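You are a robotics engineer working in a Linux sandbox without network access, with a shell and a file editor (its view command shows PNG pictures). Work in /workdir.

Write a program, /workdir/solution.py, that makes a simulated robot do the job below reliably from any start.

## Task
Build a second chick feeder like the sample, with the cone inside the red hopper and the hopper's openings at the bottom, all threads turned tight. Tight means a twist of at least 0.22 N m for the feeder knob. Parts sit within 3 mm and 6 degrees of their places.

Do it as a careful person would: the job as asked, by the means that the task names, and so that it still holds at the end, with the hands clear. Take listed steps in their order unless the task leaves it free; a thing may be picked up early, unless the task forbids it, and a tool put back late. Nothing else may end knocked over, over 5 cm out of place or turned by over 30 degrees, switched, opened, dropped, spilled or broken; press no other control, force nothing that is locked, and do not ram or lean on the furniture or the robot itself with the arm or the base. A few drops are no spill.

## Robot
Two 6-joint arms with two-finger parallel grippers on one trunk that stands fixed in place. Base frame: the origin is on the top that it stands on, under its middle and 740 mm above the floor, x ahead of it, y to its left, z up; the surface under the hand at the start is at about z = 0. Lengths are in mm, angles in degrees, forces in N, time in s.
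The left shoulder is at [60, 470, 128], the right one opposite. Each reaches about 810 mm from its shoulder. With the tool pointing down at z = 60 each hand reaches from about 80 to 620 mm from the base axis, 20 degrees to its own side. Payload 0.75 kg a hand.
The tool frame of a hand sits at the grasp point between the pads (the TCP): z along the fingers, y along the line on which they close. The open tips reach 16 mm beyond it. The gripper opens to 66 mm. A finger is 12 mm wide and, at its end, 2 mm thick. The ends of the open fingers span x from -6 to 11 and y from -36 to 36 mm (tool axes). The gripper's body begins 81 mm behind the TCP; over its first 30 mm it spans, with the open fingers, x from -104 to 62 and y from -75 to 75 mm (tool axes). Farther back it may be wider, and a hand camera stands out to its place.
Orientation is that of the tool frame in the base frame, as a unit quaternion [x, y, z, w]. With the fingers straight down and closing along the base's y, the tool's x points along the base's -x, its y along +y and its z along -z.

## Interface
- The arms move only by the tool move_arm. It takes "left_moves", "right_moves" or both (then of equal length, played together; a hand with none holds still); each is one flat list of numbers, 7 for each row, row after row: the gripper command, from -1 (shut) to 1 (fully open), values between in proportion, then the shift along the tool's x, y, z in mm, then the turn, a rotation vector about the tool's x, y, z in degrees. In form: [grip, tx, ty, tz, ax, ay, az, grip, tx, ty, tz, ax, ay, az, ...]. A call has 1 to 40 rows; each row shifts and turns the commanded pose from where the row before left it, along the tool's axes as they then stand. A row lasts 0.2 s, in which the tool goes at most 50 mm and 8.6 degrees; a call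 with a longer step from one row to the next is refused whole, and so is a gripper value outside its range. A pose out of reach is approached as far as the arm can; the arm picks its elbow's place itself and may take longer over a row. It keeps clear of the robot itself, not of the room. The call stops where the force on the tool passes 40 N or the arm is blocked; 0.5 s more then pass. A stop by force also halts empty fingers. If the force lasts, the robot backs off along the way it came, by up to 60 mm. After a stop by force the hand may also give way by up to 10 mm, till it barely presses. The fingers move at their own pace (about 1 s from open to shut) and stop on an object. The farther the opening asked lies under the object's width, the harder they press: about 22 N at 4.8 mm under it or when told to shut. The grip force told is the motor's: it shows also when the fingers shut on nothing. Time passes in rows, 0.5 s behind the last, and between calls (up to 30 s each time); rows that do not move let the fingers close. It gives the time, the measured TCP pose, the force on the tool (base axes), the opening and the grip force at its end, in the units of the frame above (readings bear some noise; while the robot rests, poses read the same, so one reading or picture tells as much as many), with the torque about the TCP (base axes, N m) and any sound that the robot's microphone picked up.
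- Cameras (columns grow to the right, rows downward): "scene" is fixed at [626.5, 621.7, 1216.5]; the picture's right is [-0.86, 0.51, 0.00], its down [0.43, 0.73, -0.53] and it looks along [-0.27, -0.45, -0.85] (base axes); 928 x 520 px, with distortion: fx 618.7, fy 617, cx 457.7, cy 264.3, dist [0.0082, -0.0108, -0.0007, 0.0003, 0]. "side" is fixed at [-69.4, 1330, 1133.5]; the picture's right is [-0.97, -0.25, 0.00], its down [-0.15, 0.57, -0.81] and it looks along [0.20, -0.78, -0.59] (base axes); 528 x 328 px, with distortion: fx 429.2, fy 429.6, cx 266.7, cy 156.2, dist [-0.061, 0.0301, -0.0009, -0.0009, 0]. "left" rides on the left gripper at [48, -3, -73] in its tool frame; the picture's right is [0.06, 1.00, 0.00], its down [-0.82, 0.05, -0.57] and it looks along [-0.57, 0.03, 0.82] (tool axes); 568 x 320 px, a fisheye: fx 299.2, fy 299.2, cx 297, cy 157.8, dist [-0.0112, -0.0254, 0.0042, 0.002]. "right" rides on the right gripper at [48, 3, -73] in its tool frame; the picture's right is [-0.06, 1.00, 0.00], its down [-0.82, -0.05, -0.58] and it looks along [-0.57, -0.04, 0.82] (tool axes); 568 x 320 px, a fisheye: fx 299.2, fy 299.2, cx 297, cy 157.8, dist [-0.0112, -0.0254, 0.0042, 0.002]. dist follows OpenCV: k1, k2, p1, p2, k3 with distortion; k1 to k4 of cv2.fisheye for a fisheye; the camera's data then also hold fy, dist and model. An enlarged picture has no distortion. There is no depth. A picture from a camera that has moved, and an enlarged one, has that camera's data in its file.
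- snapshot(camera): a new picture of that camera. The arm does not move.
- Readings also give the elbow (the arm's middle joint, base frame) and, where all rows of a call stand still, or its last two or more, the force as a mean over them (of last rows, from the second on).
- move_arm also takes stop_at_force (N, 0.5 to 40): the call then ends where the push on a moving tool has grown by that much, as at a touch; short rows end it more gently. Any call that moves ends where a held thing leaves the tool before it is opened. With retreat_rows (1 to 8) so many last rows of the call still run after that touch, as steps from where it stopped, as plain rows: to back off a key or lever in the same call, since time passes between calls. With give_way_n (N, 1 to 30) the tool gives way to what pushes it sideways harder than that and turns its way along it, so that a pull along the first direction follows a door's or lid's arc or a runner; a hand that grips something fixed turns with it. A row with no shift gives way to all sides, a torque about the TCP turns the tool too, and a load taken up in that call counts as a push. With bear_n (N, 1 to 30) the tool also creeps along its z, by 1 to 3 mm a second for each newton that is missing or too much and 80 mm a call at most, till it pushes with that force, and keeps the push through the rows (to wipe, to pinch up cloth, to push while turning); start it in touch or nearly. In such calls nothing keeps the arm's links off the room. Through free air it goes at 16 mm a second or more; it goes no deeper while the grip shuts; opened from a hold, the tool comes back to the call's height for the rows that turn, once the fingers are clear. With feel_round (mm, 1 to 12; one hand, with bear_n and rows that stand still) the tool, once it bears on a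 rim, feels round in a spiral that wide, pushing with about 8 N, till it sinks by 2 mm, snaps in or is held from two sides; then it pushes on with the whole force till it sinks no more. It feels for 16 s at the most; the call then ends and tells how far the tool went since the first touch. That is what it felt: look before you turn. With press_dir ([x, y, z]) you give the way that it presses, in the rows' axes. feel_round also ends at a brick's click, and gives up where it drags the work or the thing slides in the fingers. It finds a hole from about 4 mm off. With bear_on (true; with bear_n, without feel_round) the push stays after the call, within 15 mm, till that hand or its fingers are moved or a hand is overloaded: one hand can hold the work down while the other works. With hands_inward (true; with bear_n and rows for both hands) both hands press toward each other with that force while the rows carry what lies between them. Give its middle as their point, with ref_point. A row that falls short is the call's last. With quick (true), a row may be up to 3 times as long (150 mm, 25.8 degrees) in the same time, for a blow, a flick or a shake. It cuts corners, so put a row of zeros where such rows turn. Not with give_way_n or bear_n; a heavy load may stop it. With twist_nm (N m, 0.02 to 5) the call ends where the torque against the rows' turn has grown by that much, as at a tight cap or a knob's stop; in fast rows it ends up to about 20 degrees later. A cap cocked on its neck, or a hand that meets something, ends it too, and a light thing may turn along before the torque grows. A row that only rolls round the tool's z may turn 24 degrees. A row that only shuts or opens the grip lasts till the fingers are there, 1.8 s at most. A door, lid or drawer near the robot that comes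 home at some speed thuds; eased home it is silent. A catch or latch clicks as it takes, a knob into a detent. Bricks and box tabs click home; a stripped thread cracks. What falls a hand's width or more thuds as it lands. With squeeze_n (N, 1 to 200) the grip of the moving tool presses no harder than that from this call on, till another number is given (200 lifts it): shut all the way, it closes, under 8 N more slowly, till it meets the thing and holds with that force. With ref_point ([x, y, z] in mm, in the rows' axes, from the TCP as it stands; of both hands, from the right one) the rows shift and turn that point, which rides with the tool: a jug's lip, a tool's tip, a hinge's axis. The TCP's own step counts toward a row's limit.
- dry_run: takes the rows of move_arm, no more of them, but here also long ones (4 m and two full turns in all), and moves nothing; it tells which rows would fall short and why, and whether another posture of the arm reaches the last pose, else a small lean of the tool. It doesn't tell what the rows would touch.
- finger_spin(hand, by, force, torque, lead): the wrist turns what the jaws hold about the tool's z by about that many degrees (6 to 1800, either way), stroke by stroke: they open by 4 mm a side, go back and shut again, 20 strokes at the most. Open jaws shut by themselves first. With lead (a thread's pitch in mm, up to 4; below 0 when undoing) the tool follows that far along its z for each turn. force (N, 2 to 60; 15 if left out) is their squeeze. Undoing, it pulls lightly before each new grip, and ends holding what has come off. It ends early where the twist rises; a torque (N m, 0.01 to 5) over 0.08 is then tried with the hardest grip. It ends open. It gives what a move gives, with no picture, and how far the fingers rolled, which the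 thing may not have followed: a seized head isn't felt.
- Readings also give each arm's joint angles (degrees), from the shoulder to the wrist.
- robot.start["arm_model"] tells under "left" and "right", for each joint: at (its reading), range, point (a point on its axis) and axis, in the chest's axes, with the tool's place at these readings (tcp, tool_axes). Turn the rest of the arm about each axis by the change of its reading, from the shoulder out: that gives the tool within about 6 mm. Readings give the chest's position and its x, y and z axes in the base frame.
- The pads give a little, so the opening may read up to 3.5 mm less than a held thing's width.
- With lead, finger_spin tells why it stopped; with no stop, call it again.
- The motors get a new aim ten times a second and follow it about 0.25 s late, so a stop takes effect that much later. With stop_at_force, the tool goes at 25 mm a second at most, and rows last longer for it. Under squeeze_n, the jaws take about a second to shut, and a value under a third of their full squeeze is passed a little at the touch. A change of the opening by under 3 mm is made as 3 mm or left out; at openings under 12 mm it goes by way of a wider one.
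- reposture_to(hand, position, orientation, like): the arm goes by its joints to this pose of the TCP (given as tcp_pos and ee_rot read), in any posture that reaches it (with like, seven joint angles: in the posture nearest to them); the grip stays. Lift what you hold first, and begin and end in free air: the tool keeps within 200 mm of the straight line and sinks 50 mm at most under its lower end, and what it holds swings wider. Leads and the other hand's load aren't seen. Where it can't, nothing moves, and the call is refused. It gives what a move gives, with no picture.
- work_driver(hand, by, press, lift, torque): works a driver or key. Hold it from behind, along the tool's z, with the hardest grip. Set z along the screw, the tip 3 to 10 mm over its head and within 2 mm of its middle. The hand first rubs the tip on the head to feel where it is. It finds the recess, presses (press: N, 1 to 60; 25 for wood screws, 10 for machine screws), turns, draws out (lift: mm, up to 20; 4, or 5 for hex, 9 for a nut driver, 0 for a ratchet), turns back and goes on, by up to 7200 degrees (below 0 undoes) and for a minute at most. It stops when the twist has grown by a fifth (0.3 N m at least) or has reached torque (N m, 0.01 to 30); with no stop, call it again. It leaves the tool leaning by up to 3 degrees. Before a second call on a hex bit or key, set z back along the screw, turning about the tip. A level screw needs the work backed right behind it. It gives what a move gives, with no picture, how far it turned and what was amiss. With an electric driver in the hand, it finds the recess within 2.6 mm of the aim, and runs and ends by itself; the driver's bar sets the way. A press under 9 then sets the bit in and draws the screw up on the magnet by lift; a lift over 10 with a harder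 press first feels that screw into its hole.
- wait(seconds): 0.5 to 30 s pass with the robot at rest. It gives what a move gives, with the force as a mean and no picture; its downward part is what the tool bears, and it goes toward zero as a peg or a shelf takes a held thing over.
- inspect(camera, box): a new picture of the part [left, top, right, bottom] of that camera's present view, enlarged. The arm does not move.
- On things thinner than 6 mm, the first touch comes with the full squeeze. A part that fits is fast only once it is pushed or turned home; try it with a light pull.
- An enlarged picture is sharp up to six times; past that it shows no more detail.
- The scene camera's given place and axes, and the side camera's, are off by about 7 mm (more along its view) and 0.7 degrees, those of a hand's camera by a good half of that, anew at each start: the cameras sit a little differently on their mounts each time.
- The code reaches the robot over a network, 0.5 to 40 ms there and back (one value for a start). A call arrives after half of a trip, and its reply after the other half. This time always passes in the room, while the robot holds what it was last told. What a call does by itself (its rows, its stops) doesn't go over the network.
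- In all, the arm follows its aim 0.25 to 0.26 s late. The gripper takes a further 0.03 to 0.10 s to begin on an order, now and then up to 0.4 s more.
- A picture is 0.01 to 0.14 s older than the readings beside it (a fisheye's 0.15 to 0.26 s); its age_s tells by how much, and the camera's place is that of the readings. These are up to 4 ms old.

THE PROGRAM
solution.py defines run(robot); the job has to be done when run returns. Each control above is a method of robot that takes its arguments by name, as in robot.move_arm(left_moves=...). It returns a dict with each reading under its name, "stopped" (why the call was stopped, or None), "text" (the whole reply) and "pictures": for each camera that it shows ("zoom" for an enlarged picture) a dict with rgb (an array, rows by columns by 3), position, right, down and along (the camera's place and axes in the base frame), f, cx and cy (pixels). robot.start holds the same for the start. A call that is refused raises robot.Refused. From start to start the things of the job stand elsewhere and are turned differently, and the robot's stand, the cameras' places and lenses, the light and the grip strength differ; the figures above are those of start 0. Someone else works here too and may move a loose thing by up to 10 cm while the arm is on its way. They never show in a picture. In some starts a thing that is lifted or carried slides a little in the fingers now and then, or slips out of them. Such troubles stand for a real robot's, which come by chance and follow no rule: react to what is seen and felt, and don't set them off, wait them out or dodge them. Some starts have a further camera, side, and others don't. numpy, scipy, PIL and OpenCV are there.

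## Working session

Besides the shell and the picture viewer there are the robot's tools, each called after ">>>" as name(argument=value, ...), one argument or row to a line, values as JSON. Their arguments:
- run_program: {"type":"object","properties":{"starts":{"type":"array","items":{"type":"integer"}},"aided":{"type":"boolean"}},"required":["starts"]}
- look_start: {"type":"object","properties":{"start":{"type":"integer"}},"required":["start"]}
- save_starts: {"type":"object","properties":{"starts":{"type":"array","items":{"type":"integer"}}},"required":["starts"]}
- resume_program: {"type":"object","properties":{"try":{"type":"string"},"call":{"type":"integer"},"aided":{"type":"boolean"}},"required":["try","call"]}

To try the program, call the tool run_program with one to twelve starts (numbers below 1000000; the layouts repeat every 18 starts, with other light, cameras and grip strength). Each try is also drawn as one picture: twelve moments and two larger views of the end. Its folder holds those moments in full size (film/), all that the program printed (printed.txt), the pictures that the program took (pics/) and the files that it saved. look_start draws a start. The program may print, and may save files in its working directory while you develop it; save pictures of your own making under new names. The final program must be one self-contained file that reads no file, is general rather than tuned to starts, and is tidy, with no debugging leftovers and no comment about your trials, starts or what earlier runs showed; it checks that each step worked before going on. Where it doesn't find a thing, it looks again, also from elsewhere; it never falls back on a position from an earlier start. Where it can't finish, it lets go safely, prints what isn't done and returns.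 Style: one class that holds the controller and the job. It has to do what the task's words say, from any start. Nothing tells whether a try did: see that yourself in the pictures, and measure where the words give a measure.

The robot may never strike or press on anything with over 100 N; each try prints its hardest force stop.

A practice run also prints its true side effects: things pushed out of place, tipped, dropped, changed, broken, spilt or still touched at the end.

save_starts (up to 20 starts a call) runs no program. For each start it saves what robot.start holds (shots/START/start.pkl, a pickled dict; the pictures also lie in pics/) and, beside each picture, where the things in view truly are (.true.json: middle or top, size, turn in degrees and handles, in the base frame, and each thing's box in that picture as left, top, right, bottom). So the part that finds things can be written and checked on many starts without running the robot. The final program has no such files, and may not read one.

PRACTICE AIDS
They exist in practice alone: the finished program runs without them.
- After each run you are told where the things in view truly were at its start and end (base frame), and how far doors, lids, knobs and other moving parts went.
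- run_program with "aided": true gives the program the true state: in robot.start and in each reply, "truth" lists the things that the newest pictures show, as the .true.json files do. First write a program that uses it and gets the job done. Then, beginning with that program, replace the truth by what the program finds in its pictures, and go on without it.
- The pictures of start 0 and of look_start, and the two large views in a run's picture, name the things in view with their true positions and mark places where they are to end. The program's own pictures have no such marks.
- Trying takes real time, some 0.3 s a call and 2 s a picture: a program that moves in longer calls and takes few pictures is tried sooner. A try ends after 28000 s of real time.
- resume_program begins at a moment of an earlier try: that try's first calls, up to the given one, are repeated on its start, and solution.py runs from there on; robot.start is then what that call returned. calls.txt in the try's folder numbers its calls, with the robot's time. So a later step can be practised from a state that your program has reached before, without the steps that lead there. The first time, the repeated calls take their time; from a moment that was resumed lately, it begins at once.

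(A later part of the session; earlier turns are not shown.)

```bash
cd /workdir && cat src/b_vision.py
```

```text
# ------------------------------------------------------------------------------------ vision

def model_of(pieces, lines=()):
    """A rigid group of parts, each (name, pose in the group), and of straight edges."""
    tops = [carry(pose, (0, 0, SOLIDS[name].height if name != "dish" else 56)) for name, pose in pieces]
    feet = [pose[:3, 3] for _, pose in pieces]
    middle = np.mean(tops + feet if pieces else np.reshape(lines, (-1, 3)), axis=0)
    return SimpleNamespace(pieces=list(pieces), lines=list(lines), middle=middle)


def part_model(name):
    return model_of([(name, np.eye(4))])


def rack_model(slots):
    corners = [(*(RACK_HALF * sign), RACK_TOP) for sign in ((1, 1), (1, -1), (-1, -1), (-1, 1))]
    pieces = [("bar", upright(x, y, RACK_FOOT)) for x, y in slots] + [("slot", upright(x, y)) for x, y in RACK_SLOTS]
    return model_of(pieces, zip(corners, corners[1:] + corners[:1]))


def feeder_model():
    stack = [(name, upright(z=SEAT[name])) for name in ("ring", "tube", "lid", "knob")]
    return model_of([("dish", np.eye(4))] + stack)


def finger_model(opening):
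    edge = np.array([(13.8, 21.2, -29), (5, 1.3, 16), (5, -0.2, 16), (-5, -0.2, 16), (-21.5, 4.4, -29)])
    sides = [(edge + (0, opening / 2, 0)) * (1, side, 1) for side in (1, -1)]
    return model_of([], [(side[i], side[i + 1]) for side in sides for i in (0, 2, 3)])


def distort(lens, rays):
    """Pixels of a raw picture for rays given as (x / z, y / z)."""
    matrix = np.array([[lens["f"], 0, lens["cx"]], [0, lens.get("fy", lens["f"]), lens["cy"]], [0, 0, 1]])
    terms = np.array(lens.get("dist", np.zeros(5)), float)
    rays = np.asarray(rays, float).reshape(-1, 2)
    if lens.get("model") == "fisheye":
        return cv2.fisheye.distortPoints(rays[None], matrix, terms)[0]
    return cv2.projectPoints(np.c_[rays, np.ones(len(rays))], np.zeros(3), np.zeros(3), matrix, terms)[0][:, 0]


def camera_of(picture):
    axes = np.array([picture["right"], picture["down"], picture["along"]]).T
    return frame(Rotation.from_matrix(axes).as_matrix(), picture["position"])


def view_of(picture, camera):
    """A picture without distortion, with the camera's pose and a mask of what not to trust."""
    rgb, focal, centre = picture["rgb"], picture["f"], np.array([picture["cx"], picture["cy"]])
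    blind = np.zeros(rgb.shape[:2], np.uint8)
    if np.any(picture.get("dist", 0)):
        size = np.array(rgb.shape[1::-1]) * (1.4 if picture.get("model") == "fisheye" else 1.0)
        columns, rows = size.astype(int)
        centre = size / 2
        grid = np.stack(np.meshgrid(np.arange(columns), np.arange(rows)), -1)
        source = distort(picture, (grid - centre) / focal).reshape(rows, columns, 2).astype(np.float32)
        blind = ((source < 1) | (source > np.array(rgb.shape[1::-1]) - 2)).any(2).astype(np.uint8)
        rgb = cv2.remap(rgb, source, None, cv2.INTER_CUBIC, borderMode=cv2.BORDER_REPLICATE)
    image = cv2.GaussianBlur(rgb.astype(np.float32) / 255, (0, 0), 0.8)
    return SimpleNamespace(image=image, camera=camera, focal=focal, centre=centre, blind=blind, screens=[])


def project(view, points):
    local = (points - view.camera[:3, 3]) @ view.camera[:3, :3]
    return view.centre + view.focal * local[..., :2] / np.maximum(local[..., 2:], 1)


def depth_in(view, point):
    return max((point - view.camera[:3, 3]) @ view.camera[:3, 2], 30)


def blot_out(view, points):
    """Masks the convex outline of the points."""
    ahead = (points - view.camera[:3, 3]) @ view.camera[:3, 2] > 8
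    if ahead.sum() > 2:
        hull = cv2.convexHull(np.clip(project(view, points[ahead]), -8000, 8000).astype(np.int32))
        cv2.fillConvexPoly(view.blind, hull, 1)
        cv2.polylines(view.blind, [hull], True, 1, 2 * int(view.focal / 120) + 3)


def in_sight(view, pixels):
    rows, columns = view.blind.shape
    inside = (pixels > 3).all(-1) & (pixels < (columns - 4, rows - 4)).all(-1)
    inside[inside] = view.blind[pixels[inside][:, 1].astype(int), pixels[inside][:, 0].astype(int)] == 0
    return inside


def screened(profile, points, eye, margin=0.6):
    """Tells for each point whether the solid of revolution hides it from the eye."""
    span = length(eye - points)[:, None]
    ray = (eye - points) / span
    x, y, z = points.T[..., None]
    dx, dy, dz = ray.T[..., None]
    low, high = profile[:-1], profile[1:]
    flat = np.abs(high[:, 1] - low[:, 1]) < 1e-6
    reach = (low[flat, 1] - z) / np.where(np.abs(dz) < 1e-9, 1e-9, dz)
    radius = np.hypot(x + reach * dx, y + reach * dy)
    inner, outer = np.sort([low[flat, 0], high[flat, 0]], axis=0)
    hidden = ((reach > margin) & (reach < span) & (radius >= inner) & (radius < outer)).any(1)
    low, rise = low[~flat], (high - low)[~flat]
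    slope = rise[:, 0] / rise[:, 1]
    level = low[:, 0] + slope * (z - low[:, 1])
    a = dx * dx + dy * dy - (slope * dz)**2
    b = x * dx + y * dy - level * slope * dz
    square = b * b - a * (x * x + y * y - level**2)
    for sign in (1, -1):
        reach = (-b + sign * np.sqrt(np.maximum(square, 0))) / np.where(np.abs(a) < 1e-9, 1e-9, a)
        share = (z + reach * dz - low[:, 1]) / rise[:, 1]
        hidden |= ((square > 1e-3) & (reach > margin) & (reach < span) & (share >= 0) & (share <= 1)).any(1)
    return hidden


def outline(part, eye, step):
    """Points and tangents on the rims and side contours of a part, as seen from the eye."""
    circles = [(0, 0, *part.profile[i, ::-1]) for i in part.rims]
    circles += [(x, y, *part.sockets) for x, y in SOCKETS] if part.sockets else []
    points, tangents = [], []
    for x, y, z, radius in circles:
        count = int(np.clip(2 * np.pi * radius / step, 8, 160))
        angle = (np.arange(count) + 0.37) * 2 * np.pi / count
        points.append(np.c_[x + radius * np.cos(angle), y + radius * np.sin(angle), z + 0 * angle])
        tangents.append(np.c_[-np.sin(angle), np.cos(angle), 0 * angle])
    for low, rise in zip(part.profile[:-1], np.diff(part.profile, axis=0)):
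        if rise[1] < 2.4:
            continue
        cosine = (low[0] + rise[0] * (eye[2] - low[1]) / rise[1]) / max(length(eye[:2]), 1e-6)
        if abs(cosine) > 0.98:
            continue
        count = int(np.clip(length(rise) / step, 1, 40))
        radius, z = (low + rise * (np.arange(count)[:, None] + 0.5) / count).T
        for angle in np.arctan2(eye[1], eye[0]) + np.arccos(cosine) * np.array([1, -1]):
            points.append(np.c_[radius * np.cos(angle), radius * np.sin(angle), z])
            along = np.array([rise[0] * np.cos(angle), rise[0] * np.sin(angle), rise[1]])
            tangents.append(np.tile(along / length(rise), (count, 1)))
    return np.vstack(points), np.vstack(tangents)


def edge_points(model, eye, step, screens=()):
    """Points and tangents on the model's edges that the eye can see, in the model's frame."""
    points, tangents = [], []
    for name, pose in model.pieces:
        if SOLIDS[name].rims:
            on_part, along = outline(SOLIDS[name], carry(invert(pose), eye), step)
            points.append(carry(pose, on_part))
            tangents.append(along @ pose[:3, :3].T)
    for start, end in np.array(model.lines, float):
        count = int(length(end - start) / step) + 1
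        points.append(start + (end - start) * (np.arange(count)[:, None] + 0.5) / count)
        tangents.append(np.tile((end - start) / length(end - start), (count, 1)))
    points, tangents = np.vstack(points), np.vstack(tangents)
    for name, pose in model.pieces + list(screens):
        back = invert(pose)
        seen = ~screened(SOLIDS[name].profile, carry(back, points), carry(back, eye))
        points, tangents = points[seen], tangents[seen]
    return points, tangents


def visible_edges(view, model, pose, spacing=7):
    back = invert(pose)
    step = spacing * depth_in(view, carry(pose, model.middle)) / view.focal
    screens = [(name, back @ place) for name, place in view.screens]
    return edge_points(model, carry(back, view.camera[:3, 3]), step, screens)


def trace(view, pose, points, tangents):
    """Pixels and unit directions of those edge points that are in sight."""
    pixels = project(view, carry(pose, points))
    ways = project(view, carry(pose, points + 0.05 * tangents)) - pixels
    seen = in_sight(view, pixels)
    return points[seen], pixels[seen], ways[seen] / (length(ways[seen])[:, None] + 1e-9)


def edges_across(view, pixels, ways, reach):
    """Offsets and strengths (0 to 1) of the picture's edges on short lines across the given ones."""
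    normals = np.c_[-ways[:, 1], ways[:, 0]]
    steps = np.arange(-reach - 2, reach + 3, dtype=np.float32)
    colours = 0
    for along in (-2, 0, 2):
        spots = ((pixels + along * ways)[:, None] + steps[:, None] * normals[:, None]).astype(np.float32)
        colours = colours + cv2.remap(view.image, spots, None, cv2.INTER_LINEAR,
                                      borderMode=cv2.BORDER_REPLICATE) / 3
    change = length(colours[:, 2:] - colours[:, :-2]) / 2
    before, here, after = change[:, :-2], change[:, 1:-1], change[:, 2:]
    offsets = steps[2:-2] + np.clip(0.5 * (before - after) / np.minimum(before - 2 * here + after, -1e-9), -0.5, 0.5)
    contrast = here / (2 * np.sqrt(colours[:, 2:-2].mean(2) + 0.01))
    strengths = np.where((here >= before) & (here > after), np.clip((contrast - 0.008) / 0.024, 0, 1), 0)
    return normals, offsets, strengths


def align(view, model, edges, pose, prior, doubt, reaches):
    """Draws the model's edges onto the picture's, held to the prior pose as firmly as doubt says."""
    stiffness = 1 / np.r_[doubt[:3], np.radians(doubt[3:])]**2
    axes, eye = view.camera[:3, :3], view.camera[:3, 3]
    for reach in reaches:
        points, pixels, ways = trace(view, pose, *edges)
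        if len(points) < max(12, 0.15 * len(edges[0])):
            return SimpleNamespace(pose=pose, score=0.0, spread=None)
        normals, offsets, strengths = edges_across(view, pixels, ways, reach)
        rows = np.arange(len(points))
        for scale in (reach / 2, reach / 3, max(reach / 5, 0.7)):
            places, middle = carry(pose, points), carry(pose, model.middle)
            misses = offsets - ((project(view, places) - pixels) * normals).sum(1)[:, None]
            weights = strengths / (1 + (misses / scale)**2)**2
            best = weights.argmax(1)
            misses, weights = misses[rows, best], weights[rows, best] * 0.25 / scale**2
            local = (places - eye) @ axes
            slopes = np.c_[normals, -(normals * local[:, :2]).sum(1) / local[:, 2]]
            slopes = slopes * (view.focal / local[:, 2:]) @ axes.T
            jacobian = np.c_[slopes, np.cross(places - middle, slopes)]
            pull = np.r_[carry(prior, model.middle) - middle,
                         np.radians(vector_of(prior[:3, :3] @ pose[:3, :3].T))]
            firmness = (jacobian * weights[:, None]).T @ jacobian + np.diag(stiffness)
            step = np.linalg.solve(firmness, jacobian.T @ (weights * misses) + pull * stiffness)
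            pose = nudged(pose, model.middle, step)
    good = (np.abs(misses) < max(1.3, 0.3 * view.focal / depth_in(view, middle))) * np.minimum(3 * strengths[rows, best], 1)
    return SimpleNamespace(pose=pose, score=good.mean(), spread=np.linalg.inv(firmness) * len(points))


def nudged(pose, middle, step):
    axes = Rotation.from_rotvec(step[3:]).as_matrix() @ pose[:3, :3]
    return frame(axes, carry(pose, middle) + step[:3] - axes @ middle)


def best_shifts(view, model, pose, span, level):
    """The poses, shifted by up to span across the view or along the table, that match the edges best."""
    middle = carry(pose, model.middle)
    depth = depth_in(view, middle)
    _, pixels, ways = trace(view, pose, *visible_edges(view, model, pose, 10))
    shrink = max(1, int(span * view.focal / depth / 25))
    cells = int(span * view.focal / depth / shrink) + 1
    image = cv2.resize(np.sqrt(view.image + 0.004), None, fx=1 / shrink, fy=1 / shrink, interpolation=cv2.INTER_AREA)
    across, down = (np.pad(cv2.Sobel(image, cv2.CV_32F, *order) / 8, [(cells + 1,) * 2] * 2 + [(0, 0)])
                    for order in ((1, 0), (0, 1)))
    votes = np.zeros((2 * cells + 1,) * 2)
    for (x, y), (c, s) in zip(np.round((pixels + 0.5) / shrink - 0.5).astype(int), ways):
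        window = np.s_[y + 1:y + 2 * cells + 2, x + 1:x + 2 * cells + 2]
        a, b = across[window], down[window]
        votes += np.clip(length(b * c - a * s) - length(a * c + b * s), -0.02, 0.04)
    peaks = np.argwhere(votes == cv2.dilate(votes, np.ones((5, 5))))
    poses = []
    for y, x in sorted(peaks, key=lambda peak: -votes[tuple(peak)])[:2]:
        place = middle + view.camera[:3, :2] @ (x - cells, y - cells) * shrink * depth / view.focal
        ray = place - view.camera[:3, 3]
        if level and ray[2] < -0.25 * length(ray):
            place = place + ray * (middle[2] - place[2]) / ray[2]
        poses.append(moved(pose, place - middle))
    return poses


def fit(view, model, guess, doubt, span=0.0, turns=(0,)):
    """The model's pose in the view, with the share of its edges that the picture bears out."""
    doubt = np.array(doubt, float)
    results = []
    for start in [guess] + (best_shifts(view, model, guess, span, doubt[2] < 4) if span else []):
        for turn in turns:
            prior, pose = guess @ upright(yaw=turn), start @ upright(yaw=turn)
            results.append((align(view, model, visible_edges(view, model, pose), pose, prior, doubt,
                                  (24, 16, 10, 6, 4, 3)), prior))
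    best, prior = max(results, key=lambda result: result[0].score)
    if best.spread is None:
        return best
    edges = visible_edges(view, model, best.pose)
    best = align(view, model, edges, best.pose, prior, doubt, (5, 3, 3))
    random, idle = np.random.default_rng(0), 0
    while idle < 8 and best.spread is not None:
        step = np.linalg.cholesky(best.spread) @ random.normal(size=6) * random.uniform(0.5, 2)
        trial = align(view, model, edges, nudged(best.pose, model.middle, step), prior, doubt, (8, 5, 3, 3))
        idle = 0 if trial.score > best.score + 0.02 else idle + 1
        best = max(best, trial, key=lambda result: result.score)
    return best


def silhouette(model, eye, gap):
    """Pairs of points in the model's frame that the eye sees on the model and just beside it."""
    if model.lines:
        rim = np.vstack([np.linspace(a, b, 9)[1:-1] for a, b in model.lines]) * (1, 1, 0)
        outward = np.sign(rim) * (np.abs(rim) > np.r_[RACK_HALF - 0.1, 1])
        return rim - 7 * outward + (0, 0, RACK_TOP), rim + 20 * outward + (0, 0, RACK_TOP / 2)

    def covered(points):
        behind = points + 3 * (points - eye)
        return np.any([screened(SOLIDS[name].profile, carry(invert(pose), behind), carry(invert(pose), eye))
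                       for name, pose in model.pieces], axis=0)

    points, tangents = edge_points(model, eye, max(SOLIDS[name].radius for name, _ in model.pieces) / 4.5)
    normals = np.cross(tangents, points - eye)
    normals *= gap / length(normals)[:, None]
    on, beside = np.vstack([points + normals, points - normals]), np.vstack([points - normals, points + normals])
    border = covered(on) & ~covered(beside)
    on, beside = on[border], beside[border]
    core = (0.25 * on + 0.75 * model.middle)[::2]
    return np.vstack([on, core[covered(core)]]), np.vstack([beside, beside[::2][covered(core)]])


def tint_of(view, colour):
    """A map on which a part of that colour stands about 1 or more above the table."""
    image = view.image + 0.02
    if colour == "wood":
        return np.log(image.sum(2)) / 0.45
    return cv2.GaussianBlur(np.log(image[..., 0] / image[..., 1]), (0, 0), 0.8) / (0.5 if colour == "red" else 0.2)


def contrast(view, tint, on, beside):
    """How well pairs of points, along the last but one axis, show a part against the table."""
    pixels = project(view, np.stack([on, beside]))
    seen = in_sight(view, pixels).all(0)
    x, y = np.moveaxis(np.where(seen[..., None], pixels + 0.5, 0).astype(int), -1, 0)
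    steps = np.clip(tint[y[0], x[0]] - tint[y[1], x[1]], -0.5, 1)
    return (steps * seen).sum(-1) / np.maximum(seen.sum(-1), 0.8 * max(seen.shape[-1], 1))


def stands_out(view, model, pose, colour):
    on, beside = silhouette(model, carry(invert(pose), view.camera[:3, 3]), 2.5)
    return contrast(view, tint_of(view, colour), carry(pose, on), carry(pose, beside))


def spot(view, model, colour, places):
    """The likeliest poses, best first, for the model standing upright at one of the places."""
    tint, eye = tint_of(view, colour), view.camera[:3, 3]
    places = places[in_sight(view, project(view, places + model.middle * (0, 0, 1)))]
    toward = eye - places
    bands = (length(toward[:, :2]) / 50).astype(int)
    gap = 8 if model.lines else 1.5 + max(SOLIDS[name].radius for name, _ in model.pieces) / 14
    found = []
    for band in np.unique(bands):
        here = places[bands == band]
        pairs = np.stack(silhouette(model, np.array([50 * band + 25, 0, eye[2]]), gap))
        facing = np.arctan2(eye[1] - here[:, 1], eye[0] - here[:, 0])
        for yaws in [a + 0 * facing for a in np.radians(range(0, 180, 8))] if model.lines else [facing]:
            axes = Rotation.from_euler("z", yaws[:, None]).as_matrix().transpose(0, 2, 1)
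            kept = np.arange(len(here))
            for stride, least in ((pairs.shape[1] // 7 + 1, 0.3), (1, 0.5)):
                scores = contrast(view, tint, *(pairs[:, None, ::stride] @ axes[kept] + here[kept, None]))
                kept, scores = kept[scores > least], scores[scores > least]
            found += [(score, *here[i, :2], np.degrees(yaws[i])) for score, i in zip(scores, kept)]
    poses = []
    for score, x, y, yaw in sorted(found, reverse=True):
        if all(length(pose[:2, 3] - (x, y)) > 10 * gap for _, pose in poses):
            poses.append((score, upright(x, y, 0, yaw)))
    return poses[:3]
```

```bash
cd /workdir && cat src/c_motion.py src/d_look.py
```

```text
# ----------------------------------------------------------------------- controller and job

class FeederBuilder:
    def __init__(self, robot):
        self.robot = robot
        self.reading = robot.start
        self.lenses = robot.start["pictures"]
        self.arms = {}
        self.things = {}  # poses of the dish, the loose parts, the rack and the sample
        self.slots = []  # places in the rack that still hold a bar
        self.fitted = []  # (name, pose on the dish) of the parts that are in place
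        self.sightings = []  # views of the dish, from which the arms' errors are reckoned
        for hand in HANDS:
            shoulder = np.add(robot.start["arm_model"][hand]["point"][1], robot.start["chest position"])
            mount = invert(self.read_pose(hand)) @ camera_of(self.lenses[hand])
            self.arms[hand] = SimpleNamespace(
                shoulder=shoulder, given_mount=mount, seen_mount=mount, mount=mount, offsets=np.zeros(6),
                aim=backward(shoulder, self.read_pose(hand)), sag=np.zeros(6), sense=np.zeros(6),
                opening=OPEN, held=None)

    # ---- where things are

    def read_pose(self, hand):
        return frame(Rotation.from_quat(self.reading[hand + "_ee_rot"]).as_matrix(), self.reading[hand + "_tcp_pos"])

    def joints(self, hand):
        return backward(self.arms[hand].shoulder, self.read_pose(hand))

    def tool_at(self, hand, joints):
        return forward(self.arms[hand].shoulder, joints + self.arms[hand].offsets)

    def tool(self, hand):
        return self.tool_at(hand, self.joints(hand))

    def joints_for(self, hand, pose):
        return backward(self.arms[hand].shoulder, pose) - self.arms[hand].offsets

    def width(self, hand):
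        return self.reading[hand + "_grip_width"]

    def bearing(self, hand, point):
        x, y = np.subtract(point[:2], self.arms[hand].shoulder[:2])
        return np.degrees(np.arctan2(y, x))

    def distance(self, hand, point):
        return length(np.subtract(point[:2], self.arms[hand].shoulder[:2]))

    def reaches(self, hand, pose, spare=0.0):
        joints = self.joints_for(hand, pose)
        return bool(((joints > JOINT_LOW + spare) & (joints < JOINT_HIGH - spare)).all())

    def model(self, name):
        if name == "dish":
            return model_of([("dish", np.eye(4))] + self.fitted)
        if name == "rack":
            return rack_model(self.slots)
        return feeder_model() if name == "sample" else part_model(name)

    def pieces(self, without=None):
        """(name, pose) of all that stands on the table, but for the part at the pose `without`."""
        pieces = [(name, pose @ place) for thing, pose in self.things.items() if pose is not without
                  for name, place in self.model(thing).pieces]
        return [(name, pose) for name, pose in pieces if without is None or not np.allclose(pose, without)]

    def limbs(self, hand):
        """Balls (middle, radius) along the hand and the forearm."""
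        arm, tool = self.arms[hand], self.tool(hand)
        azimuth, rise = (self.joints(hand) + arm.offsets)[:2]
        elbow = arm.shoulder + UPPER_ARM * euler("ZY", [azimuth, -rise])[:, 0]
        wrist = carry(tool, (0, 0, -WRIST_TO_TCP))
        balls = [(carry(tool, point), radius) for point, radius in (
            ((0, 0, -25), 45), ((0, 45, -90), 42), ((0, -45, -90), 42), ((0, 0, -150), 45), ((-75, 0, -130), 40))]
        return balls + [(point, 45) for point in np.linspace(wrist, elbow, 6)]

    def obstacles(self, hand, without=None, both_arms=False):
        columns = [(0, 0, 50, 0, 75), (0, 0, 24, 75, 900)]
        columns += [(*arm.shoulder[:2], 105, 0, 130) for arm in self.arms.values()]
        if both_arms:
            columns += [(x, y, r, z - r, z + r) for (x, y, z), r in self.limbs(OTHER[hand])]
        if "rack" in self.things:
            columns += [(*carry(self.things["rack"], (0, y, 0))[:2], 58, 0, RACK_TOP) for y in (-62, 0, 62)]
        if "sample" in self.things:
            columns.append((*self.things["sample"][:2, 3], 88, 0, 110))
        return columns + [column for name, pose in self.pieces(without) for column in columns_of(name, pose)]

    def hull(self, hand):
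        """Points on the hand and on what it holds, in the tool frame."""
        arm = self.arms[hand]
        points = [HAND_BODY, finger_points(max(self.width(hand), arm.opening))]
        if arm.held:
            points.append(carry(arm.held.pose, solid_points(arm.held.name)))
        return np.vstack(points)

    # ---- moving

    def send(self, hand, aims, **options):
        """Commands the arm through the given joint angles."""
        arm = self.arms[hand]
        last, rows = forward(arm.shoulder, arm.aim), []
        for aim in [*aims, aims[-1]]:
            goal = forward(arm.shoulder, aim)
            step = invert(last) @ goal
            count = int(max(length(step[:3, 3]) / 48, length(vector_of(step)) / 8.4)) + 1
            poses = [between(last, goal, share) for share in np.linspace(0, 1, count + 1)]
            for step in (invert(before) @ after for before, after in zip(poses, poses[1:])):
                rows.append([2 * arm.opening / OPEN - 1, *step[:3, 3], *vector_of(step)])
            last = goal
        arm.aim = aims[-1]
        for first in range(0, len(rows), 40):
            moves = [float(value) for row in rows[first:first + 40] for value in row]
            self.reading = self.robot.move_arm(**{hand + "_moves": moves}, **options)
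            if self.reading["stopped"]:
                self.resync(hand)
                return False
        return True

    def resync(self, hand):
        arm = self.arms[hand]
        arm.sense = np.zeros(6)
        arm.aim = self.joints(hand) + arm.sag

    def follow(self, hand, path, touching=False, **options):
        """Takes the joints through the path, aiming ahead of each by its play and its sag."""
        arm = self.arms[hand]
        anchor, aims = self.joints(hand), []
        for joints in path:
            turning = np.abs(joints - anchor) > 0.06
            arm.sense = np.where(turning, np.sign(joints - anchor), arm.sense)
            anchor = np.where(turning, joints, anchor)
            aims.append(joints + arm.sag + arm.sense * JOINT_PLAY)
        unhindered = self.send(hand, aims, **options)
        if unhindered and not touching:
            arm.sag = np.clip(arm.aim - self.joints(hand) - arm.sense * JOINT_PLAY, -4, 4)
        return unhindered

    def glide(self, hand, goal, pace=12.0, **options):
        """Moves the tool along a straight line, by pace mm a row on average."""
        start = self.tool(hand)
        step = invert(start) @ goal
        rows = int(max(length(step[:3, 3]) / pace, length(vector_of(step)) / 5)) + 3
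        shares = np.sin(np.linspace(0, np.pi / 2, rows + 1)[1:])
        return self.follow(hand, [self.joints_for(hand, between(start, goal, s)) for s in shares], **options)

    def settle(self, hand, goal, tolerance=1.0, point=(0, 0, 0)):
        """Brings a point of the tool to where goal has it, to within tolerance sideways."""
        for _ in range(7):
            tool = self.tool(hand)
            miss = carry(goal, point) - carry(tool, point)
            if (length(miss[:2]) < tolerance and abs(miss[2]) < 1.5 + tolerance
                    and length(vector_of(invert(tool) @ goal)) < 0.5 + tolerance / 2):
                return
            self.glide(hand, goal)

    def rising(self, hand, pose, height):
        """Poses from this one up to the height, drawn in or out as far as the arm's reach asks."""
        poses = [pose]
        outward = euler("z", self.bearing(hand, pose[:3, 3]))[:, 0]
        while poses[-1][2, 3] < height - 1:
            higher = moved(poses[-1], (0, 0, min(20, height - poses[-1][2, 3])))
            options = (moved(higher, shift * outward) for shift in sorted(range(-100, 60, 5), key=abs))
            higher = next((option for option in options if self.reaches(hand, option)), None)
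            if higher is None:
                break
            poses.append(higher)
        return poses

    def route(self, hand, goal, height):
        """Joint angles that lead up to the height, across and down to the goal, in steps of a row."""
        up, down = self.rising(hand, self.tool(hand), height), self.rising(hand, goal, height)[::-1]
        start, end = self.joints_for(hand, up[-1]), self.joints_for(hand, down[0])
        rows = int(max(np.abs((end - start) / (3.5, 3.5, 5, 6, 6, 7.5)).max(), 1)) + 1
        across = []
        for share in np.linspace(0, 1, rows + 1)[1:-1]:
            pose = self.tool_at(hand, start + share * (end - start))
            across.append(self.rising(hand, pose, up[-1][2, 3] + share * (down[0][2, 3] - up[-1][2, 3]))[-1])
        path = [self.joints_for(hand, pose) for pose in up + across + down]
        return path[1:-1] + [path[-1] + share * (path[-2] - path[-1]) for share in (0.4, 0.12, 0)]

    def travel(self, hand, goal):
        """Takes the tool to the goal, clear of all that is known and high over all that may have moved."""
        if not self.reaches(hand, goal, -4):
            raise RuntimeError(f"the {hand} hand can't reach its goal")
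        hull, columns, start = self.hull(hand), self.obstacles(hand, both_arms=True), self.tool(hand)
        wanted = min(14, *(clearance(carry(pose, hull), columns) - 3 for pose in (start, goal)))
        high = SAFE_HEIGHT - min(carry(moved(pose, -pose[:3, 3]), hull)[:, 2].min() for pose in (start, goal))
        near = length(goal[:2, 3] - start[:2, 3]) < 90
        best = (-np.inf, None)
        for height in [0, max(start[2, 3], goal[2, 3]) + 25] * bool(near) + [high, high + 40, high + 90, high - 40]:
            path = self.route(hand, goal, height)
            room = min(clearance(carry(self.tool_at(hand, joints), hull), columns) for joints in path)
            best = max(best, (room, path), key=lambda option: option[0])
            if room >= wanted:
                break
        if best[0] < min(wanted, 3):
            raise RuntimeError(f"the {hand} hand has no free way")
        if not self.follow(hand, best[1]):
            raise RuntimeError(f"the {hand} hand met something on its way")

    def outlook(self, hand, bearing, radius=230.0, tilt=-8.0):
        """A pose high over the table at that bearing from the shoulder, counted toward the middle."""
        axes = euler("z", INWARD[hand] * bearing)
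        return frame(pointing(INWARD[hand] * bearing, tilt),
                     self.arms[hand].shoulder * (1, 1, 0) + axes @ (radius, 0, 330))

    def park(self, hand):
        home = self.outlook(hand, 5, 270, 0)
        if length(home[:3, 3] - self.tool(hand)[:3, 3]) > 30:
            self.travel(hand, home)

    def set_opening(self, hand, opening, **options):
        self.arms[hand].opening = float(np.clip(opening, 0, OPEN))
        self.send(hand, [self.arms[hand].aim], **options)

    # ---- looking

    def take_view(self, camera, target=None, radius=0.0):
        """A new picture; with a target, enlarged round a ball there. None if that is out of sight."""
        if target is None:
            picture = self.robot.snapshot(camera=camera)["pictures"][camera]
        else:
            lens = self.lenses[camera]
            eye = self.tool(camera) @ self.arms[camera].mount if camera in HANDS else camera_of(lens)
            x, y, z = carry(invert(eye), target)
            if z < 20:
                return None
            half = max(radius * length((x, y, z)) / z**2, 0.1)
            corners = distort(lens, np.array([x, y]) / z + half * np.array([(-1, -1), (1, -1), (1, 1), (-1, 1)]))
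            low = np.maximum(corners.min(0), 0).astype(int)
            high = np.minimum(corners.max(0), lens["rgb"].shape[1::-1]).astype(int)
            if (high - low).min() < 16:
                return None
            picture = self.robot.inspect(camera=camera, box=[*low.tolist(), *high.tolist()])["pictures"]["zoom"]
        eye, joints = camera_of(picture), None
        if camera in HANDS:
            arm = self.arms[camera]
            joints = backward(arm.shoulder, eye @ invert(arm.given_mount))
            eye = self.tool_at(camera, joints) @ arm.mount
        view = view_of(picture, eye)
        view.joints = joints
        return view

    def look(self, camera, target=None, radius=0.0):
        """A new view in which the robot's own hands are masked."""
        view = self.take_view(camera, target, radius)
        for hand in HANDS if view else ():
            tool, fingers = self.tool(hand), finger_points(self.width(hand))
            if hand == camera:
                tool = view.camera @ invert(self.arms[hand].mount)
            for side in (fingers[fingers[:, 1] > 0], fingers[fingers[:, 1] < 0]):
                blot_out(view, carry(tool, side[side[:, 2] > -30]))
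                blot_out(view, carry(tool, side[side[:, 2] < -25]))
            if hand != camera:
                for middle, size in self.limbs(hand)[1:]:
                    blot_out(view, middle + box_points((-0.75 * size,) * 3, (0.75 * size,) * 3, 99))
        return view

    def screens(self, without=()):
        """What may hide things: all parts on the table and in the hands, but those at the given poses."""
        pieces = self.pieces() + [(arm.held.name, self.tool(hand) @ arm.held.pose)
                                  for hand, arm in self.arms.items() if arm.held]
        return [(name, pose) for name, pose in pieces
                if not any(name == other and np.allclose(pose, place, atol=0.01) for other, place in without)]

    def measure(self, camera, name, guess, span=12.0, doubt=(25, 25, 1.2, 0.4, 0.4, 6), turns=(0,), own=None):
        """Fits a thing near the guess in an enlarged view; None where the picture doesn't bear it out."""
        model = self.model(name)
        size = max(length(carry(place, solid_points(part)) - model.middle).max() for part, place in model.pieces)
        size += 25 * bool(model.lines)
        view = self.look(camera, carry(guess, model.middle), min(size, 125) + span + 4)
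        if view is None:
            return None
        own = self.things.get(name, guess) if own is None else own
        view.screens = self.screens([(part, own @ place) for part, place in model.pieces])
        found = fit(view, model, guess, doubt, span, turns)
        found.view = view
        return found if found.score > 0.55 else None

    def viewpoints(self, hand, target, distances, tilts=(0, 20, 40, -15), turns=(0, 30, -30, 60, -60, 95, -95)):
        """Free poses from which the hand's camera has the target in the clear part of its picture."""
        hull, columns, screens = self.hull(hand), self.obstacles(hand, both_arms=True), self.screens()
        eye, sight = self.arms[hand].mount[:3, 3], euler("y", -21)[:, 2]
        for distance in distances:
            for tilt in tilts:
                for turn in turns:
                    axes = pointing(self.bearing(hand, target) + turn, tilt)
                    pose = frame(axes, target - axes @ (eye + distance * sight))
                    if not self.reaches(hand, pose, 4) or clearance(carry(pose, hull), columns) < 30:
                        continue
                    if not any(screened(SOLIDS[name].profile, carry(invert(place), [target]),
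                                        carry(invert(place), carry(pose, eye)), 60)[0]
                               for name, place in screens if name != "dish"):
                        yield pose

    def face(self, hand, target, distance, alone=True):
        """Takes the hand's camera to where it sees the target well; False if there is no such place."""
        if alone:
            self.make_way(hand, target)
        pose = next(self.viewpoints(hand, target, distance * np.array([1, 1.25, 1.55, 1.9])), None)
        if pose is not None:
            self.travel(hand, pose)
        return pose is not None

    def make_way(self, hand, place):
        """Parks the other hand if it stands anywhere near the place."""
        if min(length(middle[:2] - place[:2]) for middle, _ in self.limbs(OTHER[hand])) < 330:
            self.park(OTHER[hand])

    # ---- finding the parts

    def search_view(self, camera, names, rough):
        """Looks for the named things in one picture and confirms them in enlarged ones."""
        view = self.look(camera)
        for name in names:
            for part, pose in self.screens():
                blot_out(view, carry(pose, solid_points(part)))
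            if "rack" in self.things:
                blot_out(view, carry(self.things["rack"], box_points((*-RACK_HALF, 0), (*RACK_HALF, RACK_TOP), 300)))
            model, colour = self.model(name), SOLIDS[name].colour if name in SOLIDS else "wood"
            small = name in ("cone", "tube", "lid", "knob")
            places = box_points((-60, -720, 0), (700, 720, 0), 3 if small else 6)[::2]
            for score, guess in spot(view, model, colour, places):
                if score < (0.5 if name == "sample" else 0.62):
                    break
                doubt = (30, 30, 20, 4, 4, 8) if rough else (25, 25, 2, 0.6, 0.6, 8)
                turns = {"dish": (0, 17, 34), "ring": (0, 17, 34), "rack": (0, 180)}.get(name, (0,))
                found = self.measure(camera, name, guess, 10 if small else 25, doubt, turns)
                if found and self.is_credible(name, found):
                    self.things[name] = found.pose
                    break

    def is_credible(self, name, found):
        if name == "sample":
            return True
        colour = SOLIDS[name].colour if name in SOLIDS else "wood"
        return (found.score > (0.76 if name == "rack" else 0.68)
                and stands_out(found.view, self.model(name), found.pose, colour) > 0.5)

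    def search(self, names, rough=False):
        """Looks over the table from one place after another till all the named things are found."""
        for name in names:
            self.things.pop(name, None)
        for radius, tilt, bearings in ((230, -8, (55, 25, 80, -5)), (380, -5, (40, 65, 15, -15)), (200, 12, (70, 40, 10))):
            for hand in HANDS:
                for bearing in bearings:
                    missing = [name for name in names if name not in self.things]
                    if not set(missing) - {"sample"} and (not missing or radius != 230):
                        return
                    self.park(OTHER[hand])
                    self.travel(hand, self.outlook(hand, bearing, radius, tilt))
                    self.search_view(hand, missing, rough)
        missing = [name for name in names if name not in self.things and name != "sample"]
        if missing:
            raise RuntimeError("can't find the " + ", ".join(missing))

    # ---- calibration

    def sight_fingers(self, hand):
        """Finds where the camera truly sits, from the outline of the fingers against the dish."""
        arm, results = self.arms[hand], []
        for opening in (40, 24):
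            self.set_opening(hand, opening)
            view = self.take_view(hand, carry(self.tool(hand), (0, 0, 8)), 50)
            view.camera = arm.given_mount
            model = finger_model(self.width(hand))
            results.append(max((fit(view, model, frame(position=depth * arm.given_mount[:3, 2]),
                                    (5, 5, 5, 0.4, 0.4, 0.4), 6) for depth in (-8, 0, 8)),
                               key=lambda result: result.score))
        self.set_opening(hand, OPEN)
        tips = [carry(result.pose, (0, 0, FINGERTIP)) for result in results]
        if min(result.score for result in results) < 0.6 or length(tips[0] - tips[1]) > 2:
            return False
        arm.mount = arm.seen_mount = moved(arm.given_mount, (0, 0, FINGERTIP) - np.mean(tips, axis=0))
        return True

    def sight_dish(self, hand, spot_number):
        """Records one view of the dish for the calibration."""
        known = sum(sighting.hand == hand for sighting in self.sightings) >= 3
        found = self.measure(hand, "dish", self.things["dish"], 20 if known else 70, (40, 40, 25, 5, 5, 8),
                             (0,) if known else (0, 17, -17))
        if found is None or found.score < 0.68:
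            return False
        self.sightings.append(SimpleNamespace(hand=hand, joints=found.view.joints, spot=spot_number,
                                              seen=invert(found.view.camera) @ found.pose))
        return True

    def solve_arms(self):
        """Fits joint offsets and camera mounts such that all views show the dish flat at one spot."""
        middle, tip = (0, 0, 28), frame(position=(0, 0, FINGERTIP))
        spots = sorted({sighting.spot for sighting in self.sightings})

        def adopt(values):
            for arm, own in zip(self.arms.values(), values[:24].reshape(2, 12)):
                arm.offsets = own[:6]
                arm.mount = tip @ frame(rotation_of(own[6:9]), own[9:]) @ invert(tip) @ arm.seen_mount

        def dish_in(sighting):
            return self.tool_at(sighting.hand, sighting.joints) @ self.arms[sighting.hand].mount @ sighting.seen

        def misses(values):
            adopt(values)
            rows = []
            for sighting in self.sightings:
                x, y, yaw = values[24:].reshape(-1, 3)[spots.index(sighting.spot)]
                dish = dish_in(sighting)
                turns = dish[0, 2] * 57.3, dish[1, 2] * 57.3, wrap(yaw_of(dish) - yaw, SOCKET_STEP)
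                rows.append(np.r_[(carry(dish, middle) - (x, y, 28)) / 0.5, np.divide(turns, 0.15)]
                            * min(1, 300 / length(sighting.seen[:3, 3])))
            return np.r_[np.ravel(rows), values[:24] / np.tile([2] * 6 + [0.4] * 3 + [0.4] * 3, 2)]

        latest = [dish_in([s for s in self.sightings if s.spot == number][-1]) for number in spots]
        start = np.r_[np.ravel([np.r_[arm.offsets, np.zeros(6)] for arm in self.arms.values()]),
                      np.ravel([(*dish[:2, 3], yaw_of(dish)) for dish in latest])]
        result = least_squares(misses, start, loss="soft_l1", f_scale=2, max_nfev=25)
        adopt(result.x)
        x, y, yaw = result.x[-3:]
        self.things["dish"] = upright(x, y, 0, yaw)
        return np.abs(result.fun[:-24]).reshape(-1, 6).max(1)

    def calibrate(self, hand, count, new_spot=False):
        """Views the dish from very different postures and refits the arms after each view."""
        self.park(OTHER[hand])
        number = max((sighting.spot for sighting in self.sightings), default=0) + new_spot
        fingers_seen = self.arms[hand].seen_mount is not self.arms[hand].given_mount
        visited = []
        for _ in range(2 * count):
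            dish = self.things["dish"][:3, 3] + (0, 0, 40)
            poses = [pose for pose in self.viewpoints(hand, dish, (300, 380, 480), turns=(0, 40, -40, 80, -80, 125, -125))
                     if pose[2, 3] > SAFE_HEIGHT + 25]
            nearest = min((length(pose[:3, 3] - dish) for pose in poses), default=0)
            poses = [pose for pose in poses if length(pose[:3, 3] - dish) < nearest + 130]
            if not poses:
                break
            postures = [self.joints_for(hand, pose) * (2, 1, 1, 1, 1, 0.5) for pose in poses]
            novelty = [min((length(posture - old) for old in visited), default=0) for posture in postures]
            visited.append(postures[np.argmax(novelty)])
            self.travel(hand, poses[np.argmax(novelty)])
            if not self.sight_dish(hand, number):
                number += 1
                self.search(["dish"], rough=True)
                self.park(OTHER[hand])
                continue
            if self.solve_arms()[-1] > 12:
                number = self.sightings[-1].spot = number + 1
                self.solve_arms()
            if not fingers_seen:
                fingers_seen = self.sight_fingers(hand)
                self.solve_arms()
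            count -= 1
            if count <= 0 and fingers_seen:
                return
        raise RuntimeError(f"the {hand} hand's camera can't be calibrated")
```

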